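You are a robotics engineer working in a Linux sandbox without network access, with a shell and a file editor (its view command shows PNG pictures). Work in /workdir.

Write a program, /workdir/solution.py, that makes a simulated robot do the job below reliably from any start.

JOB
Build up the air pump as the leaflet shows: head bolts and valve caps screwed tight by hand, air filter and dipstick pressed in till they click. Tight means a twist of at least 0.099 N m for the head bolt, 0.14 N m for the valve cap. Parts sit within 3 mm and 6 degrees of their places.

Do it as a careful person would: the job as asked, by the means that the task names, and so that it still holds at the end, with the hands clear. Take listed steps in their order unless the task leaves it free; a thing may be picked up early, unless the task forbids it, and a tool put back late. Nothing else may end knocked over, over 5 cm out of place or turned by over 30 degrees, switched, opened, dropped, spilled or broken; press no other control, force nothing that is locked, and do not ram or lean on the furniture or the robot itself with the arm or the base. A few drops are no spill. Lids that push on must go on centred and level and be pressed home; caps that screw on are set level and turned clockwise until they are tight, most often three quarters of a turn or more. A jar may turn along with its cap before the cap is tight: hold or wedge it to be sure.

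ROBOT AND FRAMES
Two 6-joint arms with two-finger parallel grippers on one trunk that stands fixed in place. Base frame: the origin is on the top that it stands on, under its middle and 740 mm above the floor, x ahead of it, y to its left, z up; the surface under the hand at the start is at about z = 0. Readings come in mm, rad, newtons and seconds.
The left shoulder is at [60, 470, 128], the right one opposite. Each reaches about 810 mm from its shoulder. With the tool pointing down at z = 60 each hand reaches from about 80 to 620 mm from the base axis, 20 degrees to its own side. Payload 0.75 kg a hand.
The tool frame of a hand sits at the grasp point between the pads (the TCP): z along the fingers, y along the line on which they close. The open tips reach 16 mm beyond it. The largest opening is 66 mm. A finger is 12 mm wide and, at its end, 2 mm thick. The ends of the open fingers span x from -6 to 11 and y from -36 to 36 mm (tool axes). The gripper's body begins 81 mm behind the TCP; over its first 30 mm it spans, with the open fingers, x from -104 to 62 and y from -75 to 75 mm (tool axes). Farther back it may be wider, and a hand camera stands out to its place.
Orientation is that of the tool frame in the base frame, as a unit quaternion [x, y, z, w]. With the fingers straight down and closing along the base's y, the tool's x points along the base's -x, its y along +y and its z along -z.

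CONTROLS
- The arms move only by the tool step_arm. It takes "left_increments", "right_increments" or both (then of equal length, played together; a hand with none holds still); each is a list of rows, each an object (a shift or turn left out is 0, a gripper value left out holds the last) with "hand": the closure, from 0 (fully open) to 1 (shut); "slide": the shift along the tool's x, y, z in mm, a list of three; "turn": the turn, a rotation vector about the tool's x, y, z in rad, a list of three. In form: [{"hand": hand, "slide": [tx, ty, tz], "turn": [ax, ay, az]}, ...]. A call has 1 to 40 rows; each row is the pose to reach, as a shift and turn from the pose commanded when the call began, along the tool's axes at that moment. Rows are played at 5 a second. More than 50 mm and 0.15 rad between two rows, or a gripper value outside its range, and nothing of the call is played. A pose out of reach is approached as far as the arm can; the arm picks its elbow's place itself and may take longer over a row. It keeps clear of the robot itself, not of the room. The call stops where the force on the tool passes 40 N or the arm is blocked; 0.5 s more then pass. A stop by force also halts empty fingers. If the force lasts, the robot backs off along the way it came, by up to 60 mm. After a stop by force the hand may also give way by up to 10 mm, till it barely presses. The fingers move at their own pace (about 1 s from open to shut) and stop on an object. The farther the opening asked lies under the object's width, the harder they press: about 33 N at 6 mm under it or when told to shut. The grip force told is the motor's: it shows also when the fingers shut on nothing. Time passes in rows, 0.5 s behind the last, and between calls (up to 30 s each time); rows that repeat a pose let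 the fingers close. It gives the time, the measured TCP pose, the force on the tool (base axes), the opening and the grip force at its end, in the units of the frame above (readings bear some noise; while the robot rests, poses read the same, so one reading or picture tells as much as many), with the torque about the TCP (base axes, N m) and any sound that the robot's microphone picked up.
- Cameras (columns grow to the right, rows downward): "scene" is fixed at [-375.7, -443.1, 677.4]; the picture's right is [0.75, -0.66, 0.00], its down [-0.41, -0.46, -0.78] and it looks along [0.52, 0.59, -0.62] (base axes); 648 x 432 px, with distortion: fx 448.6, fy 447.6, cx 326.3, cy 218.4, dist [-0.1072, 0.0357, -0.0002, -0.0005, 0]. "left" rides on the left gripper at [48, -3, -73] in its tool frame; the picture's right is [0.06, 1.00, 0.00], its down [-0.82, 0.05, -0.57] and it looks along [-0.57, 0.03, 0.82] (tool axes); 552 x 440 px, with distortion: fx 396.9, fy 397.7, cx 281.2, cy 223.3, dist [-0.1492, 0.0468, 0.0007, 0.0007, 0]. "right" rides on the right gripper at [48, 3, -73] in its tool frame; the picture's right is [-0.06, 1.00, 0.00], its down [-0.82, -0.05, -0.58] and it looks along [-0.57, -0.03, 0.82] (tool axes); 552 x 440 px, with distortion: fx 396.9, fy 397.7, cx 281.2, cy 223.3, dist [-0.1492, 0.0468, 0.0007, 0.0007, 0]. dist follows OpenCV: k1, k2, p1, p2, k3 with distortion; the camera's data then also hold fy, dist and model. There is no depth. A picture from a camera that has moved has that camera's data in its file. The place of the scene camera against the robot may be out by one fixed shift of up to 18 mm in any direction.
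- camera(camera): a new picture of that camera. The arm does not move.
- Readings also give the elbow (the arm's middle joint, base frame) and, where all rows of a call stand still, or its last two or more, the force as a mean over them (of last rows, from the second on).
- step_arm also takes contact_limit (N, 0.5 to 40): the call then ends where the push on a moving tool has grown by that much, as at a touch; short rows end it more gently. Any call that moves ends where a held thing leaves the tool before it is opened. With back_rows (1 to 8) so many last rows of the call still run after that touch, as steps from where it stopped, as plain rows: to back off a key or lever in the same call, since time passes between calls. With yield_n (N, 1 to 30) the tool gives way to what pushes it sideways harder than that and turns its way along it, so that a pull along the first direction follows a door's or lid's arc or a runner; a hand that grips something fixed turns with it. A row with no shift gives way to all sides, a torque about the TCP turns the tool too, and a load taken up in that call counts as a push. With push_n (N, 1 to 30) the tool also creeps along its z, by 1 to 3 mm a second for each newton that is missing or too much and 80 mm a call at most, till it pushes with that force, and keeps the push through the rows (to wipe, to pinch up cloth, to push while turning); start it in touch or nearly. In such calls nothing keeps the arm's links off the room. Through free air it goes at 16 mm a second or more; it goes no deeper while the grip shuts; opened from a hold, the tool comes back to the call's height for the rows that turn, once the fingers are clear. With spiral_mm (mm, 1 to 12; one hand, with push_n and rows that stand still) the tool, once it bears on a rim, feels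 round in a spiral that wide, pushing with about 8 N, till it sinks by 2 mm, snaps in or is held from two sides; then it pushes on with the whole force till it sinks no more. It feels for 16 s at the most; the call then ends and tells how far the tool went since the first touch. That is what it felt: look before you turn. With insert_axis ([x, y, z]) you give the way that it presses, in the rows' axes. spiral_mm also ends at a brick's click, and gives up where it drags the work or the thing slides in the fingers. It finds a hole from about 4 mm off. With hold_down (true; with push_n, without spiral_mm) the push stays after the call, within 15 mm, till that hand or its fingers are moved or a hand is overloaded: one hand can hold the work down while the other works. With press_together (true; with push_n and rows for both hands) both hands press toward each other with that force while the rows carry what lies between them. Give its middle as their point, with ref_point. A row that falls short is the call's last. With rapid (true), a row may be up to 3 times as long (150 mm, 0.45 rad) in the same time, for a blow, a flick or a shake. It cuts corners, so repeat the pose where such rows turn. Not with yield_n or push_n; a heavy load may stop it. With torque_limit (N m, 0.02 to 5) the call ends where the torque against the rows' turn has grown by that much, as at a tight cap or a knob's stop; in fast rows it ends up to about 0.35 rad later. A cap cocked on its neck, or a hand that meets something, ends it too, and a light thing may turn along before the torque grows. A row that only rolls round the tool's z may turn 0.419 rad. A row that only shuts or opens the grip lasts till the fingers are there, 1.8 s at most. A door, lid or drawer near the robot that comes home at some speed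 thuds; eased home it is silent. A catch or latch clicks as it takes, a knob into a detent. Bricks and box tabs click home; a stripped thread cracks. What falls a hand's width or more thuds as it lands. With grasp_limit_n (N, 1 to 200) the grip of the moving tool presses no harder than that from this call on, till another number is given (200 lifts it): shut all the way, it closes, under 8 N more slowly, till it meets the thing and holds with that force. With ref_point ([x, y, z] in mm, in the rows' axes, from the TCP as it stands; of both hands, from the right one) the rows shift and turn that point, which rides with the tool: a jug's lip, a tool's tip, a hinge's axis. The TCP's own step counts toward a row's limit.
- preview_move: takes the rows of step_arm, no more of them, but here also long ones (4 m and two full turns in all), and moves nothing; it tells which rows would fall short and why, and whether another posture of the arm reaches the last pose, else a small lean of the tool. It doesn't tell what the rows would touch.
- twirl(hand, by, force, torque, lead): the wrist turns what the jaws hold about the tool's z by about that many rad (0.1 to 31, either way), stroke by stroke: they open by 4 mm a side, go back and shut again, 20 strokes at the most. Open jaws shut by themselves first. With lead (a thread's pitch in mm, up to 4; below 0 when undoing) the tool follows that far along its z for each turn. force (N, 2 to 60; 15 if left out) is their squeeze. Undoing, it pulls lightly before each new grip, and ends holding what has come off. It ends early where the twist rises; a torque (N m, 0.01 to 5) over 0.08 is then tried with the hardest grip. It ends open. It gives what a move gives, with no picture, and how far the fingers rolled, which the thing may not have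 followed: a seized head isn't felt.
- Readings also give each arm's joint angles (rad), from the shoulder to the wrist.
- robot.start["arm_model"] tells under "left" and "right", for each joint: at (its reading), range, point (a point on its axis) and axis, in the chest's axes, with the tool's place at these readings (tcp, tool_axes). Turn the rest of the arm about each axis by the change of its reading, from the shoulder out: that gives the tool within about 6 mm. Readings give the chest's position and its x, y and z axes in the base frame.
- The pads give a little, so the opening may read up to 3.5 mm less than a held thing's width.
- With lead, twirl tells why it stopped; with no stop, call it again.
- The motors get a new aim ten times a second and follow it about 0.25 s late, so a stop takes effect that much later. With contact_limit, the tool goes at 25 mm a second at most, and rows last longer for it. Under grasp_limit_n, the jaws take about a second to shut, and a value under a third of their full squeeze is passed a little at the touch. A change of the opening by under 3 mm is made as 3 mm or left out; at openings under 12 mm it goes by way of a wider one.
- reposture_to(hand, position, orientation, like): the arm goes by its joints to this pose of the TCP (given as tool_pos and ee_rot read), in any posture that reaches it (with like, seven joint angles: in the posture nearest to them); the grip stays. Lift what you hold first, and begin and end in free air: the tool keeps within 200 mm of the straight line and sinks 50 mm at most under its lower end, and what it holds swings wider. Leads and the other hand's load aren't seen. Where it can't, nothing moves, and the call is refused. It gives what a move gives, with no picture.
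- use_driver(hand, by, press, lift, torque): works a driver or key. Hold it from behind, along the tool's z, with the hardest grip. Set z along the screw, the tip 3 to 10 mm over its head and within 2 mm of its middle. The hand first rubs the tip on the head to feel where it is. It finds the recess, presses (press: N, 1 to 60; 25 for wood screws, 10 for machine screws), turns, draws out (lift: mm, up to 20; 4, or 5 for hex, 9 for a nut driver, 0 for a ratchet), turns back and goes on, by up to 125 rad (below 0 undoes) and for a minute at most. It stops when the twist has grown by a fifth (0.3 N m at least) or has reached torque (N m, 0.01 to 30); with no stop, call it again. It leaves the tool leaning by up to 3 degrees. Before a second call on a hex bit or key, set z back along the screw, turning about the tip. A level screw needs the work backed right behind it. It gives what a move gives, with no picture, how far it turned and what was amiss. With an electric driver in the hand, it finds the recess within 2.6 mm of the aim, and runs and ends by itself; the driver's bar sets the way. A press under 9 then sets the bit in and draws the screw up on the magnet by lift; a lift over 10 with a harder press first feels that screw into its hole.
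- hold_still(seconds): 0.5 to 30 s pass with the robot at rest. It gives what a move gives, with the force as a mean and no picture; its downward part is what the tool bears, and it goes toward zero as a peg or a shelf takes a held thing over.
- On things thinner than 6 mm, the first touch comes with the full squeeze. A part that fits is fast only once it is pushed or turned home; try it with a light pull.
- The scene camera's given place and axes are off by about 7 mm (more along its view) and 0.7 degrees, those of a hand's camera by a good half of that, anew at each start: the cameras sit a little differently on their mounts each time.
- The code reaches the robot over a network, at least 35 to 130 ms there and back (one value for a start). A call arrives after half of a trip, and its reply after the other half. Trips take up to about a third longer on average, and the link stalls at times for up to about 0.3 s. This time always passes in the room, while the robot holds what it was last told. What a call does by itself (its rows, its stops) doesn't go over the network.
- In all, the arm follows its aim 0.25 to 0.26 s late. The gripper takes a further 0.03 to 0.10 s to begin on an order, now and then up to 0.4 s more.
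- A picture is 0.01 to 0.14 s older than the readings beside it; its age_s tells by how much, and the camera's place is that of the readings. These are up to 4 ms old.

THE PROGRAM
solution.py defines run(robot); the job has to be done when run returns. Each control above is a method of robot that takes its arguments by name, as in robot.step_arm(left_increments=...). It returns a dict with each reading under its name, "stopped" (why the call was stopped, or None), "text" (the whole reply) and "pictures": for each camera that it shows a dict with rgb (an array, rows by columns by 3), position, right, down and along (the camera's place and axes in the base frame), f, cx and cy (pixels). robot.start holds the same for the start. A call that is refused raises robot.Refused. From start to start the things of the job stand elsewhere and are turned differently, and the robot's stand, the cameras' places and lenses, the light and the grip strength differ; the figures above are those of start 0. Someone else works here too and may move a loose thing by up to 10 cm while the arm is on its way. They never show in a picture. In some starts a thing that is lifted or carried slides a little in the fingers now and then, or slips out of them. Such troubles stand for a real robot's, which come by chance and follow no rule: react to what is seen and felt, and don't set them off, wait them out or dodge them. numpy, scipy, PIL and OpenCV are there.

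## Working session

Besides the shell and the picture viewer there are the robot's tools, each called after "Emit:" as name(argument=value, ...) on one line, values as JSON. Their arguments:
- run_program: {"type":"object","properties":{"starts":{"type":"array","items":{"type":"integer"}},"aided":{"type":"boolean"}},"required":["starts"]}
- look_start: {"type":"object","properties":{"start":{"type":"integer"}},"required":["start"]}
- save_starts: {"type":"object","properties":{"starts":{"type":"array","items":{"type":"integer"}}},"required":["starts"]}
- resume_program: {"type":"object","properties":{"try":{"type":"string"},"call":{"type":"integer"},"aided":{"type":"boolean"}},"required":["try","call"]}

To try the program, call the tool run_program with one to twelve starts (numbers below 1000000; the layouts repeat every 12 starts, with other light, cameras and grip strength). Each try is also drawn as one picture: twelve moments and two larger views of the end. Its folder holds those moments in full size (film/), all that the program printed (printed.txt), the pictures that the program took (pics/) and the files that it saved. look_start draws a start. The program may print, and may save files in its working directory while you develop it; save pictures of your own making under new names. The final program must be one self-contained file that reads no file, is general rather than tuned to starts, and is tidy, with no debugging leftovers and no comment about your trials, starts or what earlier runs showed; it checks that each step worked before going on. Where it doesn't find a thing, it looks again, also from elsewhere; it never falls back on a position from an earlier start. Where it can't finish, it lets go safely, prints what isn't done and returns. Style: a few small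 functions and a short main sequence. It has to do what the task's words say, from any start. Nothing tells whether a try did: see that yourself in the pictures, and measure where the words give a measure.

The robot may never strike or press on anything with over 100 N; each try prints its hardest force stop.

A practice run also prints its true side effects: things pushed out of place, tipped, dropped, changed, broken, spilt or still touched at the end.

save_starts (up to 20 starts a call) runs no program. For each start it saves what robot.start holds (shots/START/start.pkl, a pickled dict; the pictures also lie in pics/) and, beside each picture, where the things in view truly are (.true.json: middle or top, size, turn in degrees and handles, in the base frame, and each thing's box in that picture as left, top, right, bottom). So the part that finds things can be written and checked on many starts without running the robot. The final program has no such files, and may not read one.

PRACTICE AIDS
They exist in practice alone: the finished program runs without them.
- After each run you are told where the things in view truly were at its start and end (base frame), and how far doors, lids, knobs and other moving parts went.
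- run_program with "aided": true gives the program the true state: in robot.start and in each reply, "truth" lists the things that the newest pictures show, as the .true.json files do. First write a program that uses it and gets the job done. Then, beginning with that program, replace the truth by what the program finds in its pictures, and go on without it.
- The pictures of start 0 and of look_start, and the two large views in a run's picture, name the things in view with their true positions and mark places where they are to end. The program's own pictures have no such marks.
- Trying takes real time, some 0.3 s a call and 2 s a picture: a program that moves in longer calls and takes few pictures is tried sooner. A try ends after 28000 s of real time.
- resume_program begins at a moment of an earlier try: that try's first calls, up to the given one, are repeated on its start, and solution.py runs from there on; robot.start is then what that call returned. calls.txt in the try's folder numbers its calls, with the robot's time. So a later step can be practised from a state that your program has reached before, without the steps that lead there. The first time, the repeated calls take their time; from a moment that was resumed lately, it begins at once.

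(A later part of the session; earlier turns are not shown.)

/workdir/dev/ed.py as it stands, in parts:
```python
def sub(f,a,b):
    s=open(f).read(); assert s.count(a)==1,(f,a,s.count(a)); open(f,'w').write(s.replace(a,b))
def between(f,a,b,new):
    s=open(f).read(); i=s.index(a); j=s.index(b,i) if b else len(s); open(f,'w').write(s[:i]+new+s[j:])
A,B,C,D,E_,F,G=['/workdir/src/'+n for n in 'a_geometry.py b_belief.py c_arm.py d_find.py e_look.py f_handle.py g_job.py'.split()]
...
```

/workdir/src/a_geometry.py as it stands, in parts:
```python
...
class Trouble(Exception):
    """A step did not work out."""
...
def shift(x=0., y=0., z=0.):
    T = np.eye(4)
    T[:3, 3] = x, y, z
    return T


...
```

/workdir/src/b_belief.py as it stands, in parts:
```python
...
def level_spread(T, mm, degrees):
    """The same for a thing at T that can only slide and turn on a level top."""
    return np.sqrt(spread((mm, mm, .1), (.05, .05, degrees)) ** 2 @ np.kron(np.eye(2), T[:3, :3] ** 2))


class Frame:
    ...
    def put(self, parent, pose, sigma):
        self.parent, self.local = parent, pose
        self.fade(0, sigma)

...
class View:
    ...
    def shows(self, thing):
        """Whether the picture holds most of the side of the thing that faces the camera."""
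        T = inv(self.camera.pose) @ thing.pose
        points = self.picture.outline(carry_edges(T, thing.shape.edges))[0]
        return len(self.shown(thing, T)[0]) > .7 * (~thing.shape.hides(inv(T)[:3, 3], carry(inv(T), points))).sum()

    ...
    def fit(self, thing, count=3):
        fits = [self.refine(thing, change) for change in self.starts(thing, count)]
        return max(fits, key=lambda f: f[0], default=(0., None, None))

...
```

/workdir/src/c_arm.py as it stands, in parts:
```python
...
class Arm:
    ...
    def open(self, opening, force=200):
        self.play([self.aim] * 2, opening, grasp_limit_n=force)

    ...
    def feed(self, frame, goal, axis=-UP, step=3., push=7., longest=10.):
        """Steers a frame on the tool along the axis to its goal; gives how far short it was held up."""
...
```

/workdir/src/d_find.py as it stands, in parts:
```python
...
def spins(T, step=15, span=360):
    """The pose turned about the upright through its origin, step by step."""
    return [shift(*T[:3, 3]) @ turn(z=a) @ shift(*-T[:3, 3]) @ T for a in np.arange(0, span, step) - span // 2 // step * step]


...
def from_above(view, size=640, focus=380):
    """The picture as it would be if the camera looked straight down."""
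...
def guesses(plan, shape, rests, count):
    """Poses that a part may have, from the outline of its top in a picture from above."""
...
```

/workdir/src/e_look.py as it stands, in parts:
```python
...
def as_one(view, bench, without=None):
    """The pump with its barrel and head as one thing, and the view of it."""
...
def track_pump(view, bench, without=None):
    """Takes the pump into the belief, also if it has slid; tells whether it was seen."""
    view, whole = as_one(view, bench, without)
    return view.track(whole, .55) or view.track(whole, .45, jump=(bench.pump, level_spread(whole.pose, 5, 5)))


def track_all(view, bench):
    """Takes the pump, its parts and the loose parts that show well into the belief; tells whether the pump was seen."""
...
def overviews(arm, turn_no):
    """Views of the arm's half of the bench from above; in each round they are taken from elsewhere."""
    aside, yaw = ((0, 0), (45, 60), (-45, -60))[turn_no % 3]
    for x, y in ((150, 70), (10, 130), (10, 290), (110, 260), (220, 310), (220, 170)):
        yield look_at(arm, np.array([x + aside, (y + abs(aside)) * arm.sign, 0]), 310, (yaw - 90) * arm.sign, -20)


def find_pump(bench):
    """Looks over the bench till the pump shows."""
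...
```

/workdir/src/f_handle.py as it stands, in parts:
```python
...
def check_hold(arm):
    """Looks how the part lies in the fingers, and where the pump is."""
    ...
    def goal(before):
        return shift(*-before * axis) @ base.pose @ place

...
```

```bash
cd /workdir; cat src/d_find.py src/e_look.py
```

```text
# ----------------------------------------------------------------- finding

def spins(T, step=15, span=360):
    """The pose turned about the upright through its origin, step by step."""
    return [shift(*T[:3, 3]) @ turn(z=a) @ shift(*-T[:3, 3]) @ T for a in np.arange(0, span, step) - span // 2 // step * step]


Kind = collections.namedtuple('Kind', 'count rests holder', defaults=[None])
KINDS = {
    'barrel': Kind(1, spins(shift(), 10, 90)),
    'head': Kind(1, spins(shift(), 6, 180)),
    'piston': Kind(1, [shift()]),
    'air filter': Kind(1, [shift(z=20)], 'rack'),
    'valve cap': Kind(2, [shift()]),
    'valve spring': Kind(2, [shift()]),
    'head bolt': Kind(4, spins(shift(z=5), 20, 60), 'rack'),
    'piston pin': Kind(1, spins(shift(z=20.8) @ ALONG_Y, 15, 180), 'cradle'),
    'dipstick': Kind(1, [shift(z=4)], 'rack'),
    'valve': Kind(2, [shift()]),
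}


def from_above(view, size=640, focus=380):
    """The picture as it would be if the camera looked straight down."""
    eye = view.camera.pose
    cx, cy = size / 2 - focus * eye[:2, 2] / eye[2, 2] * (-1, 1)
    u, v = np.meshgrid(np.arange(size) - cx, np.arange(size) - cy)
    pixels = view.picture.project(np.c_[u.ravel(), -v.ravel(), np.full(u.size, -focus)] @ eye[:3, :3])
    rgb = cv2.remap(view.picture.rgb, pixels.reshape(size, size, 2).astype(np.float32), None, cv2.INTER_CUBIC)
    return Picture(dict(rgb=rgb, f=focus, cx=cx, cy=cy, position=eye[:3, 3], right=(1, 0, 0), down=(0, -1, 0), along=-UP))


def guesses(plan, shape, rests, count):
    """Poses that a part may have, from the outline of its top in a picture from above."""
    eye, half, scores, depths = plan.read_pose, plan.size[0] // 2, [], []
    for rest in rests:
        T = inv(eye) @ shift(*eye[:2, 3]) @ rest
        edges = carry_edges(T, shape.edges)
        points, pixels, normals = plan.outline(edges[np.abs(edges[:, 5]) < .5])
        top = ~shape.hides(inv(T)[:3, 3], carry(inv(T), points))
        depths.append(np.median(points[top, 2]))
        top &= points[:, 2] < depths[-1] + 8
        some = np.flatnonzero(top)[::top.sum() // 100 + 1]
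        scores.append(plan.slide(pixels[some] - plan.centre + half, normals[some], half))
    best, which = np.max(scores, axis=0), np.argmax(scores, axis=0)
    v, u = np.nonzero((best == cv2.dilate(best, np.ones((15, 15)))) & (best > .3))
    places = (np.c_[u, v] - plan.centre) / plan.focus * (1, -1) * np.array(depths)[which[v, u], None] + eye[:2, 3]
    return [shift(*places[k]) @ rests[which[v[k], u[k]]] for k in np.argsort(-best[v, u])[:count]]


class Snapshot(View):
    """A view kept for later, with its camera taken as exact and with its guesses for the wanted parts."""

    def __init__(self, view, wanted):
        belief, plan, fingers = Belief(), from_above(view), view.things[-1]
        super().__init__(view.picture, Frame(belief, None, view.camera.pose), [])
        self.probe, self.fingers = Frame(belief), Frame(belief, None, fingers.pose)
        self.fingers.shape = fingers.shape
        self.guesses = {name: guesses(plan, SHAPES[name], rests, 10) for name, rests in wanted.items()}

    def judge(self, name, T, things):
        """The match and the fitted pose of a guess, or None if too much of it is hidden."""
        self.probe.shape, self.things = SHAPES[name], things + [self.fingers]
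        self.probe.put(None, T, level_spread(T, 3, 4))
        match, change, _ = self.fit(self.probe, 1) if self.shows(self.probe) else (0, None, None)
        if not match:
            return None
        T = self.probe.locate(change)[0]
        pixels = self.picture.project(carry(inv(self.camera.pose) @ T, SHAPES[name].cloud))
        return match * (self.picture.green(pixels) == (name == 'valve spring')), T


def is_free(bench, name, T):
    return bench.room(SHAPES[name], T, bench.all('rack', 'cradle', 'unseen'), 0) > -3


def candidates(bench, views, name):
    """The (score, pose) of all that looks like the part in these views, the best first."""
    found, tried = [], []
    for view in views:
        for T in view.guesses[name]:
            if any(norm(T[:2, 3] - other[:2, 3]) < 6 for other in tried) or not is_free(bench, name, T):
                continue
            first = view.judge(name, T, bench.things)
            if first and first[0] > .4:
                fits = [first] + list(filter(None, (v.judge(name, first[1], bench.things) for v in views if v is not view)))
                doubt = sum(.1 for other, place in bench.ruled_out if other == name and norm(place - T[:2, 3]) < 12)
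                found.append(((sum(match for match, _ in fits) + .3) / (len(fits) + 1) - doubt, first[1]))
                tried += [T, first[1]]
    return sorted(found, key=lambda f: -f[0])


# ----------------------------------------------------------------- looking

def choose(arm, choices, opening, without=(), least=0):
    """Of the choices (cost, tool poses, ...), the cheapest one with room that the arm reaches, or None."""
    def key(T):
        return (T.round(2) + 0).tobytes()

    poses = {key(T): T for choice in choices for T in choice[1]}
    efforts = {k: effort(arm, T) for k, T in poses.items()}
    rooms = {k: arm.room(T, opening, without) for k, T in poses.items() if efforts[k] < np.inf}
    ranking = []
    for choice in choices:
        keys = [key(T) for T in choice[1]]
        room = min(rooms.get(k, -np.inf) for k in keys)
        if room > least:
            ranking.append((choice[0] + 2 * np.mean([efforts[k] for k in keys]) - room, keys, choice))
    reached = {}
    for _, keys, choice in sorted(ranking, key=lambda entry: entry[0]):
        for k in keys:
            if k not in reached and len(reached) < 60 and all(reached.get(other, True) for other in keys):
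                reached[k] = arm.reaches(poses[k])
        if all(reached.get(k) for k in keys):
            return choice
    return None


def effort(arm, T):
    """A small cost for a turned wrist, a leaning hand and a stretched arm."""
    q = arm.angles(T)
    return np.inf if q is None else abs(arm.swing(T)[1]) / 40 + angle(T[:3, 2], -UP) / 8 + 20 * max(.95 - q[2], 0)


def park(*arms):
    for arm in arms:
        rest = hand_pose((230, 400 * arm.sign, 260), -30 * arm.sign)
        if norm((rest - arm.tool.pose)[:3, 3]) > 30:
            arm.travel(rest, arm.widest)


def make_way(arm):
    park(*(other for other in arm.bench.arms if other is not arm))
    return arm


def middle(part):
    return carry(part.pose, part.shape.middle)


def look_at(arm, point, distance, yaw=None, lean=-10):
    """Looks at a point from as near the given side as the arm can."""
    yaw = arm.swing(shift(*point))[0] if yaw is None else yaw
    choices = [(abs(a) / 6 + abs(b) / 3, [arm.viewpoint(point, yaw + a, lean + b, distance)])
               for a in range(-160, 181, 20) for b in (-15, 0, 15)]
    choice = choose(make_way(arm), choices, arm.widest, least=10)
    if choice:
        arm.travel(choice[1][0], arm.widest)
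    return arm.look()


def as_one(view, bench, without=None):
    """The pump with its barrel and head as one thing, and the view of it."""
    mounted = [part for part in bench.all('barrel', 'head') if part.parent is bench.pump and part is not without]
    bodies = [(np.eye(4), bench.pump.shape)] + [(part.local, part.shape) for part in mounted]
    whole = copy.copy(bench.pump)
    whole.shape = Shape([carry_edges(T, shape.edges) for T, shape in bodies],
                        [carry(T, lump) for T, shape in bodies for lump in shape.lumps])
    return View(view.picture, view.camera, [thing for thing in view.things if thing not in (bench.pump, *mounted)]), whole


def track_pump(view, bench, without=None):
    """Takes the pump into the belief, also if it has slid; tells whether it was seen."""
    view, whole = as_one(view, bench, without)
    return view.track(whole, .55) or view.track(whole, .45, jump=(bench.pump, level_spread(whole.pose, 5, 5)))


def track_all(view, bench):
    """Takes the pump, its parts and the loose parts that show well into the belief; tells whether the pump was seen."""
    seen = track_pump(view, bench)
    for part in bench.all(*KINDS):
        if part.parent is bench.pump and part.name != 'valve':
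            view.track(part)
        elif part.parent is None and view.shows(part):
            view.track(part, .5)
    return seen


def overviews(arm, turn_no):
    """Views of the arm's half of the bench from above; in each round they are taken from elsewhere."""
    aside, yaw = ((0, 0), (45, 60), (-45, -60))[turn_no % 3]
    for x, y in ((150, 70), (10, 130), (10, 290), (110, 260), (220, 310), (220, 170)):
        yield look_at(arm, np.array([x + aside, (y + abs(aside)) * arm.sign, 0]), 310, (yaw - 90) * arm.sign, -20)


def find_pump(bench):
    """Looks over the bench till the pump shows."""
    pump = bench.pump
    for turn_no, arm in itertools.product(range(3), bench.arms):
        for view in overviews(arm, turn_no):
            view, whole = as_one(view, bench)
            fits, last = [], pump.pose
            for guess in guesses(from_above(view), whole.shape, spins(shift(), 6), 3) + [last]:
                for whole.local in spins(guess, 180):
                    pump.put(None, last, level_spread(whole.local, 20, 5))
                    fits.append((view.fit(whole)[0] if view.shows(whole) else 0, whole.local))
            match, T = max(fits, key=lambda fit: fit[0])
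            if match > .58:
                pump.put(None, T, level_spread(T, 20, 5))
                return track_pump(view, bench)
    raise Trouble('the crankcase was not found')


def calibrate(arm):
    """Looks at the crankcase from several sides, which shows the errors of the arm."""
    pump = arm.bench.pump
    for yaw, lean, distance in ((0, -20, 230), (-60, -10, 180), (-100, 10, 170), (0, 15, 160),
                                (60, -10, 180), (100, 10, 170), (0, -15, 150)):
        if not look_at(arm, carry(pump.pose, (0, 0, DECK)), distance, arm.swing(pump.pose)[0] + yaw, lean).track(pump):
            find_pump(arm.bench)


def find_leaflet(bench, picture):
    """Once the leaflet is found in the scene's picture, the hands may use the far side of the bench up to it."""
    view = View(picture, Frame(bench.belief, None, picture.read_pose, spread(12, .7)), [])
    leaflet = Frame(bench.belief, None, shift(330, 30), spread((40, 80, 0), (0, 0, 9)), 'leaflet')
    view.track(bench.pump, .5)
    if view.track(leaflet, .45):
        bench.forget(bench.all('unseen')[0])
        bench.add('leaflet', leaflet.pose @ shift(-15))


def find_parts(bench):
    """Looks over the bench till the place of every part is known."""
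    def missing():
        return [name for name, kind in KINDS.items() if len(bench.all(name)) < kind.count]

    views = []
    for turn_no in range(3):
        if not missing():
            return
        for arm in bench.arms:
            for view in overviews(arm, turn_no + len(bench.ruled_out)):
                track_all(view, bench)
                views.append(Snapshot(view, {name: KINDS[name].rests for name in missing()}))
        for name in missing():
            for score, T in candidates(bench, views, name):
                if score > .42 and name in missing() and is_free(bench, name, T):
                    part = bench.add(name, T, level_spread(T, 5, 5))
                    if KINDS[name].holder:
                        bench.add(KINDS[name].holder, inv(T) @ shift(*T[:2, 3]), parent=part)
    if missing():
        raise Trouble('not found: ' + ', '.join(missing()))


def inspect(bench, name):
    """Has a close look at a loose part of that name; gives the nearer arm and the part."""
    part = next(part for part in bench.all(name) if part.parent is None)
    bench.things.append(bench.things.pop(bench.things.index(part)))
    arm = bench.nearest_first(part)[0]
    for lean in (-10, 10):
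        view = look_at(arm, middle(part), 190, lean=lean)
        if view.track(part, .5, jump=(part, level_spread(part.pose, 8, 8))):
            track_all(view, bench)
            return arm, part
    lose(bench, part)


def lose(bench, part):
    bench.ruled_out.append((part.name, part.pose[:2, 3]))
    bench.forget(part)
    raise Trouble(f'the {part.name} is not where it was')


def turn_by_marks(view, part, poses):
    """Gives the part the one of these poses in which its marks show, if there is one."""
    clarity, T = max(((view.clarity(part, T), T) for T in poses), key=lambda pair: pair[0])
    if clarity > .45:
        part.put(None, T, level_spread(T, 1, 3))
    return clarity > .45 and view.track(part)
```

```bash
cd /workdir; cat src/f_handle.py
```

```text
# ---------------------------------------------------------------- handling

def grips_at(height, depth=0, yaws=range(0, 360, 15), leans=(0, 10, -10, 20, 30)):
    """Grips (cost, tool pose) that put a point of the part's axis on the pads, at a depth beyond the TCP."""
    return [(0, hand_pose((0, 0, height), yaw, lean) @ shift(-3.5, 0, -depth)) for yaw in yaws for lean in leans]


def take(bench, part, grips, width, base, places, rise, spare=6, force=200, without=()):
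    """Picks up a part so that it can come from rise to one of its places on the base; gives the arm and that place."""
    holders = [thing for thing in bench.things if thing.parent is part]
    choices = [(cost, [part.pose @ G, shift(z=55) @ part.pose @ G, base.pose @ place @ G, shift(*rise) @ base.pose @ place @ G],
                G, place) for cost, G in grips for place in places]
    for arm in bench.nearest_first(part):
        opening = min(width + 2 * spare, arm.widest)
        choice = choose(make_way(arm), choices, opening, [part, *holders, *without])
        if choice:
            grasp(arm, part, choice[2], width, opening, force)
            return arm, choice[3]
    raise Trouble(f'no hand has room to take the {part.name}')


def grasp(arm, part, G, width, opening, force):
    for height in (55, 25):
        arm.travel(shift(z=height) @ part.pose @ G, arm.widest)
        if not arm.look().track(part, jump=(part, level_spread(part.pose, 2, 3))):
            lose(arm.bench, part)
    arm.open(opening)
    arm.feed(arm.tool, part.pose @ G)
    arm.look().track(part)
    arm.align(arm.tool, part.pose @ G, 1.3)
    arm.open(0, force)
    if abs(arm.opening + 1.5 - width) > 4:
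        arm.open(opening)
        raise Trouble(f'the fingers missed the {part.name}')
    for holder in [thing for thing in arm.bench.things if thing.parent is part]:
        holder.put(None, holder.pose, np.zeros(6))
    arm.held, arm.source, hold = part, part.pose, inv(arm.tool.pose) @ part.pose
    arm.grip.put(arm.tool, shift(y=-carry(hold, part.shape.middle)[1]), spread((1, .4, .7), (1, 2, 2)))
    part.put(arm.grip, hold, np.zeros(6))
    arm.feed(arm.tool, shift(z=30) @ arm.tool.pose, UP, step=4, push=15)


def check_hold(arm):
    """Looks how the part lies in the fingers, and where the pump is."""
    view = arm.look()
    arm.grip.loosen(spread((.5, .05, .5), (.1, 1, .1)))
    if arm.opening < 3 or not view.track(arm.held, jump=(arm.grip, spread((3, 0, 3), (1, 6, 1)))):
        raise Trouble(f'the {arm.held.name} has slipped')
    track_all(view, arm.bench)


def insert(arm, base, place, mouth, hover, axis=-UP, aside=0., step=2.):
    """Steers the held part along the axis to its place on the base; it begins to enter at mouth before that."""
    part, arm.snapped = arm.held, False

    def goal(before):
        return shift(*-before * axis) @ base.pose @ place

    for _ in range(4):
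        arm.travel(shift(aside) @ goal(mouth + hover) @ inv(part.pose) @ arm.tool.pose)
        for before in (hover / 2, 3):
            check_hold(arm)
            arm.feed(part, goal(mouth + before), axis)
        check_hold(arm)
        arm.align(part, goal(mouth + 3))
        arm.feed(part, goal(-2), axis, step, longest=step)
        arm.bench.pump.loosen(level_spread(shift(), .2, .1))
        check_hold(arm)
        if (goal(0) - part.pose)[:3, 3] @ axis < 2:
            return
        arm.feed(part, goal(mouth + 10), -axis, push=15)
    raise Trouble(f'the {part.name} does not go in')


def press(arm, base, place):
    """Presses the held part home till it clicks."""
    arm.settle()
    for _ in range(16):
        if arm.snapped or not arm.nudge(np.r_[.6 * (base.pose @ place - arm.held.pose)[:2, 3], -3]):
            break
    arm.relax()
    if not arm.snapped:
        raise Trouble(f'the {arm.held.name} does not click in')


def let_go(arm, base, rest, spare=6, away=UP):
    """Opens the fingers and backs off; the part should come to this rest on the base."""
    part, pump, arm.held = arm.held, arm.bench.pump, None
    part.put(pump, inv(pump.pose) @ base.pose @ rest, spread(.7, 1.5))
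    arm.relax()
    arm.open(arm.opening + 2 * spare)
    arm.back_off(35, away)
    return part


def sits(arm, part, wanted):
    """Whether the part has this pose on the pump, seen from up to three sides; None if it does not show at all."""
    verdict = None
    for yaw in (None, 50, -50):
        view = arm.look() if yaw is None else look_at(arm, middle(part), 150, arm.swing(part.pose)[0] + yaw, 5)
        track_pump(view, arm.bench, part)
        if view.track(part, jump=(part, spread(4, (6, 6, 10)))):
            verdict = norm((part.local - wanted)[:3, 3]) < 2.5 and angle(part.local[:3, 2], wanted[:3, 2]) < 4
            if verdict:
                break
    return verdict


def confirm(arm, part):
    """Makes sure that the part has come to rest where it should; if not, it counts as loose again."""
    verdict = sits(arm, part, part.local)
    if verdict is None:
        lose(arm.bench, part)
    if not verdict:
        part.put(None, part.pose, spread(1, 2))
        raise Trouble(f'the {part.name} does not sit right')


def screw(bench, part, height, width, torque, seated, push=0, lift=0):
    """Runs a bolt or cap down stroke by stroke with a light grip, twists it tight and checks its height."""
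    arm, stiff, tight = make_way(bench.nearest_first(bench.pump)[0]), False, False

    def over(above, along=0):
        return hand_pose(carry(part.pose, (0, 0, height + above)), arm.swing(part.pose)[0] + 155) @ shift(along)

    arm.travel(over(28), width + 8)
    for _ in range(14):
        if not track_all(arm.look(), bench):
            raise Trouble('the pump does not show')
        arm.feed(arm.tool, over(0, -3 * stiff), step=4)
        arm.align(arm.tool, over(0, -3 * stiff), 1.3)
        if stiff:
            stiff, tight = False, tighten(arm, part, torque)
        else:
            arm.open(0, 12)
            if push:
                arm.nudge(-push * UP, pace=2)
            stiff = not arm.roll(310, 23 if part.local[2, 3] > seated + 2 else 10, torque_limit=.08)
        arm.relax()
        arm.open(width + 8)
        bench.pump.loosen(level_spread(shift(), .5, .5))
        part.local[2, 3] = max(part.local[2, 3] - 1.1, seated)
        part.loosen(spread((.2, .2, 1.2), (.3, .3, 30)))
        if tight:
            break
        if lift:
            arm.back_off(lift)
        arm.roll(arm.swing(arm.tool.pose)[1] - 155)
    arm.back_off(35)
    if not tight or not sits(arm, part, shift(z=seated - part.local[2, 3]) @ part.local):
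        raise Trouble(f'the {part.name} is not screwed home')


def tighten(arm, part, torque):
    """Grips hard, bears down so that the pump stays put, and twists in small steps; tells whether the torque came."""
    arm.open(0)
    arm.relax()
    arm.nudge(-3 * UP)
    twists = [0, 0]
    while len(twists) < 30 and arm.opening > 3 and arm.nudge(np.radians([0, 0, 0, 0, 0, -1.5]), part.pose[:3, 3]):
        twists.append(-arm.moment @ arm.read[:3, 2])
        if np.mean(twists[-3:]) > torque:
            return True
    return False


def clear(arm):
    """Frees a hand after trouble: what it still holds goes back to where it came from."""
    part = arm.held
    arm.relax()
    if part and arm.opening > 3:
        arm.feed(arm.tool, shift(z=40) @ arm.tool.pose, UP, step=4, push=15)
        arm.travel(shift(z=35) @ arm.source @ inv(part.pose) @ arm.tool.pose)
        arm.feed(part, shift(z=-2) @ arm.source)
        part.put(None, arm.source, level_spread(arm.source, 3, 5))
        arm.open(arm.opening + 10)
    elif part:
        arm.bench.forget(part)
    arm.held = None
    if arm.room(arm.tool.pose, arm.widest) < 15:
        arm.back_off(45)
```

```bash
cd /workdir; cat src/g_job.py; cat dev/build.py; cat dev/ed.py
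```

```text
# ----------------------------------------------------------------- the job

def set_up(bench):
    park(*bench.arms)
    scene = Picture(bench.robot.camera(camera='scene')['pictures']['scene'])
    find_pump(bench)
    for arm in bench.arms:
        calibrate(arm)
    find_leaflet(bench, scene)


def fit_piston(bench):
    arm, piston = inspect(bench, 'piston')
    for yaw in (-90, -30, -150, 30):
        view = look_at(arm, middle(piston), 150, yaw * arm.sign, 20)
        view.track(piston)
        facing_us = shift(*piston.pose[:3, 3]) @ turn(z=heading((view.camera.pose - piston.pose)[:, 3]) + 90)
        if turn_by_marks(view, piston, spins(facing_us, 3, 90)):
            break
    else:
        raise Trouble("the piston's bore does not show")
    grips = [(6 * G[1, 1] ** 2, G) for _, G in grips_at(34)]
    arm, place = take(bench, piston, grips, 36, bench.pump, spins(shift(z=PIN_Z - 16.9), 180), 70 * UP, spare=8)
    insert(arm, bench.pump, place, 25, 45)
    confirm(arm, let_go(arm, bench.pump, place))


def start_pin(bench):
    """Sets the pin into the piston as far as the fingers let it go."""
    pump, piston = bench.pump, bench.all('piston')[0]
    arm, pin = inspect(bench, 'piston pin')
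    for yaw, lean in ((60, 20), (90, 35)):
        track_all(look_at(arm, carry(pump.pose, (0, -10, PIN_Z)), 150, heading(pump.pose[:, 0]) + yaw, lean), bench)
    grips = [(abs(lean - 30) / 2, inv(ALONG_Y) @ hand_pose((0, -11.2, -2.5), 90, lean) @ shift(1.3, 0, -16))
             for lean in (20, 25, 30, 35)]
    axis = pump.pose[:3, 1]
    arm, place = take(bench, pin, grips, 9.8, pump, [shift(0, -11.5, PIN_Z) @ ALONG_Y], -55 * axis, spare=8)
    insert(arm, pump, place, 21.5, 35, axis, step=1.5)
    piston.loosen(spread(.3, 1))
    confirm(arm, let_go(arm, pump, place @ shift(z=1.5), away=-axis))


def push_pin(bench):
    """Pushes the pin on to the middle with the shut fingertips."""
    pump, pin, arm = bench.pump, bench.all('piston pin')[0], make_way(bench.arms[0])
    axis = pump.pose[:3, 1]

    def tips_at(y):
        return pump.pose @ hand_pose((0, y, PIN_Z - 2), 90, 45) @ shift(1.3, 0, -16)

    arm.travel(tips_at(-55))
    track_all(arm.look(), bench)
    arm.open(0, 10)
    short = arm.feed(arm.tool, tips_at(-16.4), axis, step=2, push=8, longest=4)
    arm.nudge(-30 * axis, pace=3)
    pin.put(pump, shift(0, -short, PIN_Z) @ ALONG_Y, spread((.2, .2, 1), .1))
    track_all(look_at(arm, carry(pump.pose, (0, -15, PIN_Z)), 130, heading(axis), 40), bench)
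    if short > 2:
        raise Trouble('the piston pin sticks out')


def fit_barrel(bench):
    arm, barrel = inspect(bench, 'barrel')
    if not any(turn_by_marks(view, barrel, spins(barrel.pose, 90, 180))
               for view in (look_at(arm, middle(barrel), 170, lean=lean) for lean in (-15, 0, 15)) if view.track(barrel)):
        raise Trouble("the barrel's dowels do not show")
    arm, place = take(bench, barrel, grips_at(46, yaws=range(0, 360, 90)), 58, bench.pump, spins(shift(z=DECK), 180), 90 * UP)
    insert(arm, bench.pump, place, 41, 48)
    confirm(arm, let_go(arm, bench.pump, place))


def fit_head(bench):
    _, head = inspect(bench, 'head')
    arm, place = take(bench, head, grips_at(19, yaws=(90, 270)), 58, bench.pump, spins(shift(z=BARREL_TOP), 180), 70 * UP)
    insert(arm, bench.pump, place, 6, 64)
    confirm(arm, let_go(arm, bench.pump, place))


def on_head(bench, x, y, z):
    """The head, and the place on it that has these coordinates on the pump."""
    head = bench.all('head')[0]
    return head, shift(*np.sign(head.local[0, 0]) * np.array([x, y]), z - BARREL_TOP)


def mounted_at(bench, name, x, y):
    return min(bench.all(name), key=lambda part: norm(middle(part)[:2] - carry(bench.pump.pose, (x, y, 0))[:2]))


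def set_bolt(bench, hole):
    _, bolt = inspect(bench, 'head bolt')
    head, place = on_head(bench, *hole, 58)
    grips, aside = grips_at(95, yaws=range(0, 360, 60), leans=(0, 4, -8, -14)), 15 * np.sign(hole[0])
    arm, place = take(bench, bolt, grips, 13, head, spins(place, 20), (aside, 0, 96))
    insert(arm, head, place, 70, 26, aside=aside, step=3)
    confirm(arm, let_go(arm, head, place @ shift(z=-4)))


def screw_bolt(bench, hole):
    screw(bench, mounted_at(bench, 'head bolt', *hole), 107, 15, .16, 46)


def drop_in(bench, name, seat, height, rest, force):
    """Lets a valve or spring slide into its seat."""
    _, part = inspect(bench, name)
    head, place = on_head(bench, *seat, SEAT_TOP - height + 7)
    arm, place = take(bench, part, grips_at(height, 13), 15, head, spins(place), 30 * UP, force=force, without=[head])
    insert(arm, head, place, height - 7, 25)
    return arm, let_go(arm, head, place @ shift(z=rest - BARREL_TOP - place[2, 3]), 4)


def brass_in_seat(view, valve):
    """Whether it is more yellow down where the valve belongs than on the seat's rim."""
    T, picture = inv(view.camera.pose) @ valve.pose, view.picture
    inner, rim = view.shown(valve, T, ring(4, 14))[2], picture.outline(carry_edges(T, ring(9, 23)))[1]
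    return len(inner) > 3 and picture.yellowness(inner) > picture.yellowness(rim) + .18


def fit_valve(bench, seat):
    arm, valve = drop_in(bench, 'valve', seat, 10.5, 113, 200)
    views = (look_at(eye, middle(valve), 140, lean=lean) for eye in bench.nearest_first(valve) for lean in (-12, -25))
    if not any(track_all(view, bench) and brass_in_seat(view, valve) for view in itertools.chain([arm.look()], views)):
        confirm(arm, valve)


def fit_spring(bench, seat):
    confirm(*drop_in(bench, 'valve spring', seat, 11.5, 127, 10))


def set_cap(bench, seat):
    _, cap = inspect(bench, 'valve cap')
    head, place = on_head(bench, *seat, 133.5)
    arm, place = take(bench, cap, grips_at(16, 12), 30, head, spins(place), 40 * UP, spare=4)
    insert(arm, head, place, 8.5, 26, step=1.5)
    confirm(arm, let_go(arm, head, place, 4))


def screw_cap(bench, seat):
    screw(bench, mounted_at(bench, 'valve cap', *seat), 30, 29.5, .21, 129, push=4, lift=10)


def fit_filter(bench):
    _, part = inspect(bench, 'air filter')
    head, place = on_head(bench, 0, 0, 118.5)
    arm, place = take(bench, part, grips_at(50, 4), 43, head, spins(place), 45 * UP)
    insert(arm, head, place, 9.5, 35)
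    press(arm, head, place)
    confirm(arm, let_go(arm, head, place))


def fit_dipstick(bench):
    _, part = inspect(bench, 'dipstick')
    grips = grips_at(36, 11, leans=range(15, 50, 5))
    arm, place = take(bench, part, grips, 20, bench.pump, spins(shift(*FILLER[:2], 12.5), 10), 45 * UP, spare=4)
    insert(arm, bench.pump, place, 24.5, 18)
    press(arm, bench.pump, place)
    confirm(arm, let_go(arm, bench.pump, place, 4))


STEPS = [(fit_piston,), (start_pin,), (push_pin,), (fit_barrel,), (fit_head,),
         *itertools.product((set_bolt, screw_bolt), BOLT_HOLES),
         *itertools.product((fit_valve, fit_spring, set_cap, screw_cap), SEATS),
         (fit_filter,), (fit_dipstick,)]


def attempt(bench, step, *args):
    """Does a step; after trouble it frees the hands, looks for what is missing and tries again."""
    for tries_left in range(5, -1, -1):
        try:
            if tries_left < 5:
                find_pump(bench)
            find_parts(bench)
            return step(bench, *args)
        except (Trouble, bench.robot.Refused) as trouble:
            print(f'{step.__name__}: {trouble}')
            for arm in bench.arms:
                clear(arm)
            if not tries_left:
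                raise


def run(robot):
    bench, to_do = Bench(robot), list(STEPS)
    try:
        set_up(bench)
        while to_do:
            attempt(bench, *to_do[0])
            to_do.pop(0)
        park(*bench.arms)
        print('The pump is built up.')
    except (Trouble, robot.Refused) as trouble:
        print(f'Stopped: {trouble}. Not done:', ', '.join(step[0].__name__ for step in to_do))
import sys,glob,re
# usage: build.py step1 step2 ... [key=value]   (from=<try>:<call>)
src=''.join(open(f).read() for f in sorted(glob.glob('/workdir/src/*.py')))
opt={'steps':[a for a in sys.argv[1:] if '=' not in a.split('(')[0]]}
for a in sys.argv[1:]:
    if '=' in a.split('(')[0]:
        k,v=a.split('=',1)
        if k=='from':
            t,c=v.split(':'); opt['state']=glob.glob(f'/workdir/runs/{t}/state_{c}_*.pkl')[0]; opt['call']=int(c)
        else: opt[k]=int(v)
if opt['steps']:
    src+=f'\nOPT = {opt!r}\n'+open('/workdir/dev/hooks.py').read()+open('/workdir/dev/extra.py').read()
compile(src,'solution.py','exec')
open('/workdir/solution.py','w').write(src); print(opt,len(src.splitlines()))
def sub(f,a,b):
    s=open(f).read(); assert s.count(a)==1,(f,a,s.count(a)); open(f,'w').write(s.replace(a,b))
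def between(f,a,b,new):
    s=open(f).read(); i=s.index(a); j=s.index(b,i) if b else len(s); open(f,'w').write(s[:i]+new+s[j:])
A,B,C,D,E_,F,G=['/workdir/src/'+n for n in 'a_geometry.py b_belief.py c_arm.py d_find.py e_look.py f_handle.py g_job.py'.split()]
H='/workdir/dev/hooks.py'
```

```bash
cd /workdir; cat dev/hooks.py; cat dev/extra.py; cat dev/t25.py; cat dev/st.py; cat dev/z.py; ls runs | tail -20; df -h /workdir | tail -1
```

```text
# ===================================================================== DEV
import pickle, time, os, io, traceback
np.set_printoptions(linewidth=200, precision=2, suppress=True, floatmode='fixed')
NAMES = {'cylinder barrel': 'barrel', 'cylinder head': 'head', 'brass valve': 'valve'}
LOGF = open('log.txt', 'w')
def log(*a):
    LOGF.write(f'[{DEV.n}] ' + ' '.join(map(str, a)) + '\n'); LOGF.flush()
_print = print
def print(*a):
    log('PRINT', *a); _print(f'[{DEV.n}]', *a)
class DevRobot:
    def __init__(s, robot, n=0):
        s.robot, s.n, s.start, s.bench, s.lastpic, s.newtruth, s.Refused, s.step, s.rep = robot, n, robot.start, None, 0, [], robot.Refused, 0, robot.start
    def __getattr__(s, name):
        f = getattr(s.robot, name)
        def call(**kw):
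            s.n += 1
            rep = f(**kw)
            if name == 'camera':
                s.lastpic = s.n; s.newtruth = rep.get('truth') or []
                if isinstance(s.newtruth, dict): s.newtruth = s.newtruth.get('things', [])
            elif name == 'preview_move':
                if 'every row' not in rep['text']: log('preview', rep['text'][:120])
            elif name != 'step_arm' or rep['stopped'] or 'short' in rep['text'] or 'heard' in rep['text'] or 'out of reach' in rep['text']:
                log('TEXT', name, {k: v for k, v in kw.items() if 'incr' not in k}, ' | '.join(l for l in rep['text'].split('\n') if not l.startswith(('left', 'right', 'chest', 'clock')))[:400])
            if name == 'step_arm': s.rep = rep
            return rep
        return call
def dev_pose(T):
    return f'{T[:3,3]} r{np.degrees(untwist(T)[3:])}'
_play = Arm.play
def play(s, aims, opening=None, **o):
    flush_look(); done = _play(s, aims, opening, **o); rep = DEV.rep
    f = s.held or s.tool
    T = inv(s.bench.pump.pose) @ f.pose
    if rep['clock'] > OPT.get('clock', 3400): _print('out of dev time'); raise SystemExit
    log(s.side[0], len(aims), f.name or 'tcp', T[:3, 3], 'z', T[:2, 2] * 57.3, f'yaw {(facing(s.tool.pose)+180)%360-180:.0f}', 'lag', (s.aim - s.read)[:3, 3], 'F', s.force.round(), f'M {-s.moment @ s.read[:3, 2]:.2f} w', s.opening, rep[s.side + '_finger_force'])
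    return done
Arm.play = play
_track = View.track
def track(v, thing, least=.4, jump=None):
    before = inv(v.camera.pose) @ thing.pose
    ok = _track(v, thing, least, jump); match = v.match
    if thing.name == 'crankcase': thing = DEV.bench.pump
    after = inv(v.camera.pose) @ thing.pose
    if match > 0 or jump:
        pump = DEV.bench.pump if DEV.bench else None
        held = thing.parent is not None and thing.parent.parent is not None and thing.name
        ref = thing.parent.parent.pose if held else pump.pose if pump and thing.parent is pump else np.eye(4)
        log('  track', 'held' if held else 'loose' if thing.parent is None else 'on', thing.name, f'{match:.2f}', 'moved', v.camera.pose[:3, :3] @ (after - before)[:3, 3], 'at', dev_pose(inv(ref) @ thing.pose))
    return ok
View.track = track
_clarity = View.clarity
def clarity(v, thing, T):
    c = _clarity(v, thing, T); v.__dict__.setdefault('cl', []).append(round(float(c), 2)); return c
View.clarity = clarity
_look = Arm.look
LOOKS = []
def flush_look():
    if LOOKS and 'v' in LOOKS[-1]:
        v = LOOKS[-1].pop('v'); LOOKS[-1].update(cam=v.camera.pose, things=[(t.name, t.pose) for t in v.things], tool=v.camera.parent.pose)
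        if hasattr(v, 'cl'): log('  clarity', v.cl)
def look(s):
    flush_look(); v = _look(s)
    LOOKS.append(dict(n=DEV.n, side=s.side, v=v, opening=s.opening, truth=DEV.newtruth, held=s.held and s.held.name, step=DEV.step)); return v
Arm.look = look
def tell(name, near=None):
    near = DEV.bench.pump.pose[:2, 3] if near is None else near
    got = [(o['centre'], o['yaw'], o.get('tilt'), o['foot_top_z']) for o in DEV.newtruth if NAMES.get(o['name'], o['name']) == name and norm(np.array(o['centre'][:2]) - near) < 65]
    if got: log('TRUTH', name, got)
_sits = sits
def sits(arm, part, wanted):
    r = _sits(arm, part, wanted); log('SITS', part.name, r, (part.local - wanted)[:3, 3], f'{angle(part.local[:3, 2], wanted[:3, 2]):.1f}'); tell(part.name); return r
_candidates = candidates
def candidates(bench, views, name):
    r = _candidates(bench, views, name); log('CAND', name, ' '.join(f'{s:.2f}@{T[0,3]:.0f},{T[1,3]:.0f},{T[2,3]:.0f}' for s, T in r[:9])); return r
_choose = choose
def choose(arm, choices, opening, without=(), least=0):
    c = _choose(arm, choices, opening, without, least)
    if c is None: log('NOCHOICE', arm.side, len(choices))
    elif len(c) > 2: log('CHOICE', arm.side, [f'{arm.room(T, opening, without):.1f}/{arm.swing(T)[1]:.0f}/{angle(T[:3, 2], -UP):.0f}' for T in c[1]])
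    return c
class Pk(pickle.Pickler):
    def persistent_id(s, o):
        if o is DEV: return ('dev',)
        if isinstance(o, type) and globals().get(o.__name__) is o and o.__module__ == Bench.__module__: return ('cls', o.__name__)
        if isinstance(o, Shape): return ('shape', next((k for k, v in SHAPES.items() if v is o), None))
    def reducer_override(s, o):
        if type(o).__module__ == Bench.__module__ and not isinstance(o, type): return (object.__new__, (type(o),), o.__dict__)
        return NotImplemented
class Upk(pickle.Unpickler):
    def persistent_load(s, p):
        return DEV if p[0] == 'dev' else globals()[p[1]] if p[0] == 'cls' else SHAPES.get(p[1])
_attempt = attempt
def attempt(bench, step, *args):
    flush_look(); pickle.dump(LOOKS, open('looks.pkl', 'wb'))
    if DEV.step >= OPT.get('until', 99): raise SystemExit
    Pk(open(f'state_{DEV.n}_{DEV.step}.pkl', 'wb')).dump(bench)
    log('=== step', DEV.step, step.__name__, args, f'clock {DEV.rep["clock"]:.0f} real {time.time() - DEV.t0:.0f} cpu {time.process_time():.0f}')
    _attempt(bench, step, *args)
    if step is push_pin: tell('piston pin'); tell('piston'); log('TRUTH', [o['centre'] for o in DEV.newtruth if o['name'] == 'crankcase'])
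    DEV.step += 1
_Bench_init = Bench.__init__
def bench_init(s, robot):
    _Bench_init(s, robot); DEV.bench = s
Bench.__init__ = bench_init
_run = run
def run(robot):
    global DEV
    DEV = DevRobot(robot, OPT.get('call', 0)); DEV.t0 = time.time()
    try:
        if 'state' in OPT:
            bench = DEV.bench = Upk(open(OPT['state'], 'rb')).load()
            DEV.step = int(OPT['state'][:-4].split('_')[-1])
            for code in OPT['steps']:
                if code != 'all': exec(code, globals(), dict(bench=bench))
            if 'all' in OPT['steps']:
                for step in STEPS[DEV.step:]: attempt(bench, *step)
                park(*bench.arms); print('The pump is built up.')
        else:
            _run(DEV)
    except SystemExit:
        pass
    except Exception:
        log(traceback.format_exc()); _print(traceback.format_exc()[-300:])
    flush_look(); pickle.dump(LOOKS, open('looks.pkl', 'wb'))

exec(open('/workdir/dev/lib.py').read())
# re-finding the pump in overview pictures, at several stages
class Bn: pass
for run,lo,hi in (('028_start0',0,30),('028_start7',1456,1520),('028_start7',1530,1600),('028_start11',150,200)):
    for l in looks(run):
        if not lo<=l['n']<=hi or l['cam'][2,3]<280: continue
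        b=Bench.__new__(Bench); b.belief=Belief(); b.things=[]
        P=[T for n,T in l['things'] if n=='crankcase']
        b.pump=b.add('crankcase',shift(z=-1000))
        if P:
            for n,T in l['things']:
                if n in('barrel','head','head bolt') and T[2,3]>30: b.add(n,inv(P[0])@T,parent=b.pump)
        f=Frame(b.belief,None,[T for n,T in l['things'] if n is None][0]); f.shape=finger_shape(l['opening'])
        view=View(load_pic(l['file']),Frame(b.belief,None,l['cam']),b.things+[f]); t=time.time()
        view,whole=as_one(view,b); pump=b.pump; fits,last=[],pump.pose
        for guess in guesses(from_above(view), whole.shape, spins(shift(), 6), 3)+[last]:
            for whole.local in spins(guess,180):
                pump.put(None,last,level_spread(whole.local,20,5))
                fits.append((view.fit(whole)[0] if view.shows(whole) else 0, whole.local))
        print(run,l['n'],len(b.things),[f'{m:.2f}@{T[0,3]:.0f},{T[1,3]:.0f},{heading(T[:,0]):.0f}' for m,T in fits if m>0],P and P[0][:2,3],f'{time.time()-t:.1f}s')
import os,sys,builtins
os.chdir('/tmp')
S={'__name__':'sol'}
exec(open('/workdir/solution.py').read(),S)
class _D: n=0; bench=None
S['DEV']=_D; S['log']=lambda *a:None
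globals().update({k:v for k,v in S.items() if not k.startswith('__') and k!='print'})
def state(run,call):
    import glob
    b=Upk(open(glob.glob(f'/workdir/runs/{run}/state_{call}_*.pkl')[0],'rb')).load(); _D.bench=b; return b
exec(open('/workdir/dev/lib.py').read())
# z.py run name half lo hi [gamma]   (name '-' = whole pictures)
run,name,half,lo,hi=sys.argv[1:6]; L=[l for l in looks(run) if int(lo)<=l['n']<=int(hi)]
if name=='-': sheet([overlay(l) for l in L],'/workdir/v/s.png',min(len(L),4),float(half))
else: sheet([zoom(l,name,float(half),gamma=float(sys.argv[6]) if len(sys.argv)>6 else 1) for l in L if any(n==name for n,_ in l['things'])],'/workdir/v/s.png',min(len(L),6))
023_start0
024_start0
025_start0
025_start1
025_start10
025_start11
025_start2
025_start3
025_start4
025_start5
025_start6
025_start7
025_start8
025_start9
027_start11
027_start7
028_start0
028_start11
028_start3
028_start7
/dev/vda        252G  2.9G   79G   4% /
```

```bash
cd /workdir; cat > /tmp/e1.py <<'EOF'
exec(open('/workdir/dev/ed.py').read())
between(E_,'def find_pump','def calibrate','''def find_pump(bench):
    """Looks over the bench till the pump shows."""
    pump = bench.pump
    for turn_no, arm in itertools.product(range(3), bench.arms):
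        for view in overviews(arm, turn_no):
            view, whole = as_one(view, bench)
            fits, last = [], pump.pose
            for guess in guesses(from_above(view), whole.shape, spins(shift(), 6), 3) + [last]:
                for whole.local in spins(guess, 180):
                    pump.put(None, last, level_spread(whole.local, 20, 5))
                    fits.append((view.fit(whole)[0] if view.shows(whole) else 0, whole.local))
            match, T = max(fits, key=lambda fit: fit[0])
            if match > (.45 if len(whole.shape.edges) > len(pump.shape.edges) else .58):
                pump.put(None, T, level_spread(T, 20, 5))
                return track_pump(view, bench)
    raise Trouble('the crankcase was not found')


''')
sub(F,"""    track_all(view, arm.bench)


def insert""","""    return track_all(view, arm.bench)


def insert""")
sub(F,"""        for before in (hover / 2, 3):
            check_hold(arm)
            arm.feed(part, goal(mouth + before), axis)
        check_hold(arm)
""","""        check_hold(arm)
        arm.feed(part, goal(mouth + hover / 2), axis)
        if not (check_hold(arm) or check_hold(arm)):
            raise Trouble('the pump does not show')
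        arm.feed(part, goal(mouth + 3), axis)
        check_hold(arm)
""")
EOF
python3 /tmp/e1.py; cat dev/m1.py; python3 dev/m1.py 028_start0 028_start7 | head -40
```

```text
import re,sys,collections,numpy as np
for run in sys.argv[1:]:
    step=None; D=collections.defaultdict(lambda: collections.defaultdict(list))
    for l in open(f'/workdir/runs/{run}/log.txt'):
        m=re.match(r'\[(\d+)\] === step (\d+) (\w+)',l)
        if m: step=m[3]
        m=re.match(r'\[(\d+)\]   track (\w+) ([a-z ]+) (\d\.\d\d) moved',l)
        if m and (m[2]=='on' or m[3]=='crankcase'): D[step][m[3]].append(float(m[4]))
    print(run)
    for s,d in D.items(): print('  ',s,' | '.join(f'{k} n{len(v)} '+'/'.join(f'{x:.2f}' for x in np.percentile(v,[5,50,95])) for k,v in d.items() if k in('crankcase','barrel','head','head bolt','valve cap','piston')))
028_start0
   None crankcase n16 0.71/0.80/0.83
   fit_piston crankcase n17 0.67/0.77/0.88 | piston n1 0.67/0.67/0.67
   start_pin crankcase n8 0.57/0.73/0.78 | piston n7 0.48/0.58/0.74
   push_pin crankcase n2 0.58/0.67/0.75 | piston n2 0.63/0.66/0.68
   fit_barrel crankcase n2 0.62/0.66/0.69 | barrel n1 0.83/0.83/0.83
   fit_head crankcase n2 0.53/0.60/0.68 | barrel n1 0.98/0.98/0.98 | head n1 0.79/0.79/0.79
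   set_bolt crankcase n22 0.61/0.68/0.79 | barrel n6 0.75/0.80/0.95 | head n17 0.47/0.66/0.71 | head bolt n17 0.40/0.64/0.84
   screw_bolt crankcase n29 0.43/0.75/0.87 | head n33 0.33/0.53/0.68 | head bolt n91 0.33/0.74/0.87 | barrel n8 0.53/0.62/0.70
   fit_valve crankcase n7 0.64/0.69/0.73 | head n14 0.57/0.66/0.72 | head bolt n26 0.16/0.65/0.86
   fit_spring crankcase n6 0.66/0.80/0.83 | barrel n1 0.63/0.63/0.63 | head n8 0.54/0.64/0.75 | head bolt n14 0.23/0.55/0.85
   set_cap crankcase n8 0.59/0.70/0.78 | barrel n2 0.55/0.61/0.68 | head n8 0.48/0.57/0.75 | head bolt n18 0.16/0.65/0.77 | valve cap n6 0.39/0.45/0.72
   screw_cap crankcase n14 0.00/0.01/0.23 | head bolt n175 0.04/0.08/0.23 | valve cap n93 0.08/0.20/0.31 | head n10 0.06/0.13/0.22
028_start7
   None crankcase n15 0.73/0.76/0.80
   fit_piston crankcase n23 0.61/0.72/0.82 | piston n1 0.76/0.76/0.76
   start_pin crankcase n11 0.56/0.66/0.74 | piston n9 0.43/0.54/0.63
   push_pin crankcase n2 0.57/0.62/0.67 | piston n2 0.53/0.54/0.55
   fit_barrel crankcase n5 0.64/0.70/0.82 | barrel n1 0.82/0.82/0.82
   fit_head crankcase n2 0.55/0.59/0.64 | barrel n1 0.94/0.94/0.94 | head n1 0.78/0.78/0.78
   set_bolt crankcase n24 0.53/0.64/0.71 | barrel n7 0.40/0.62/0.80 | head n16 0.57/0.66/0.76 | head bolt n20 0.33/0.64/0.79
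   screw_bolt crankcase n30 0.26/0.58/0.68 | head n32 0.30/0.52/0.69 | head bolt n85 0.42/0.70/0.85 | barrel n5 0.11/0.33/0.56
   fit_valve crankcase n70 0.53/0.66/0.77 | head n45 0.43/0.58/0.74 | head bolt n86 0.50/0.69/0.84 | barrel n24 0.75/0.85/0.95
```

```bash
cd /workdir; cat > /tmp/e1.py <<'EOF'
exec(open('/workdir/dev/ed.py').read())
sub(F,"""        check_hold(arm)
        arm.feed(part, goal(mouth + hover / 2), axis)
        if not (check_hold(arm) or check_hold(arm)):
""","""        seen = check_hold(arm)
        arm.feed(part, goal(mouth + hover / 2), axis)
        if not (check_hold(arm) or seen):
""")
EOF
python3 /tmp/e1.py; python3 dev/build.py all clock=3000
```

```text
{'steps': ['all'], 'clock': 3000} 1618
```

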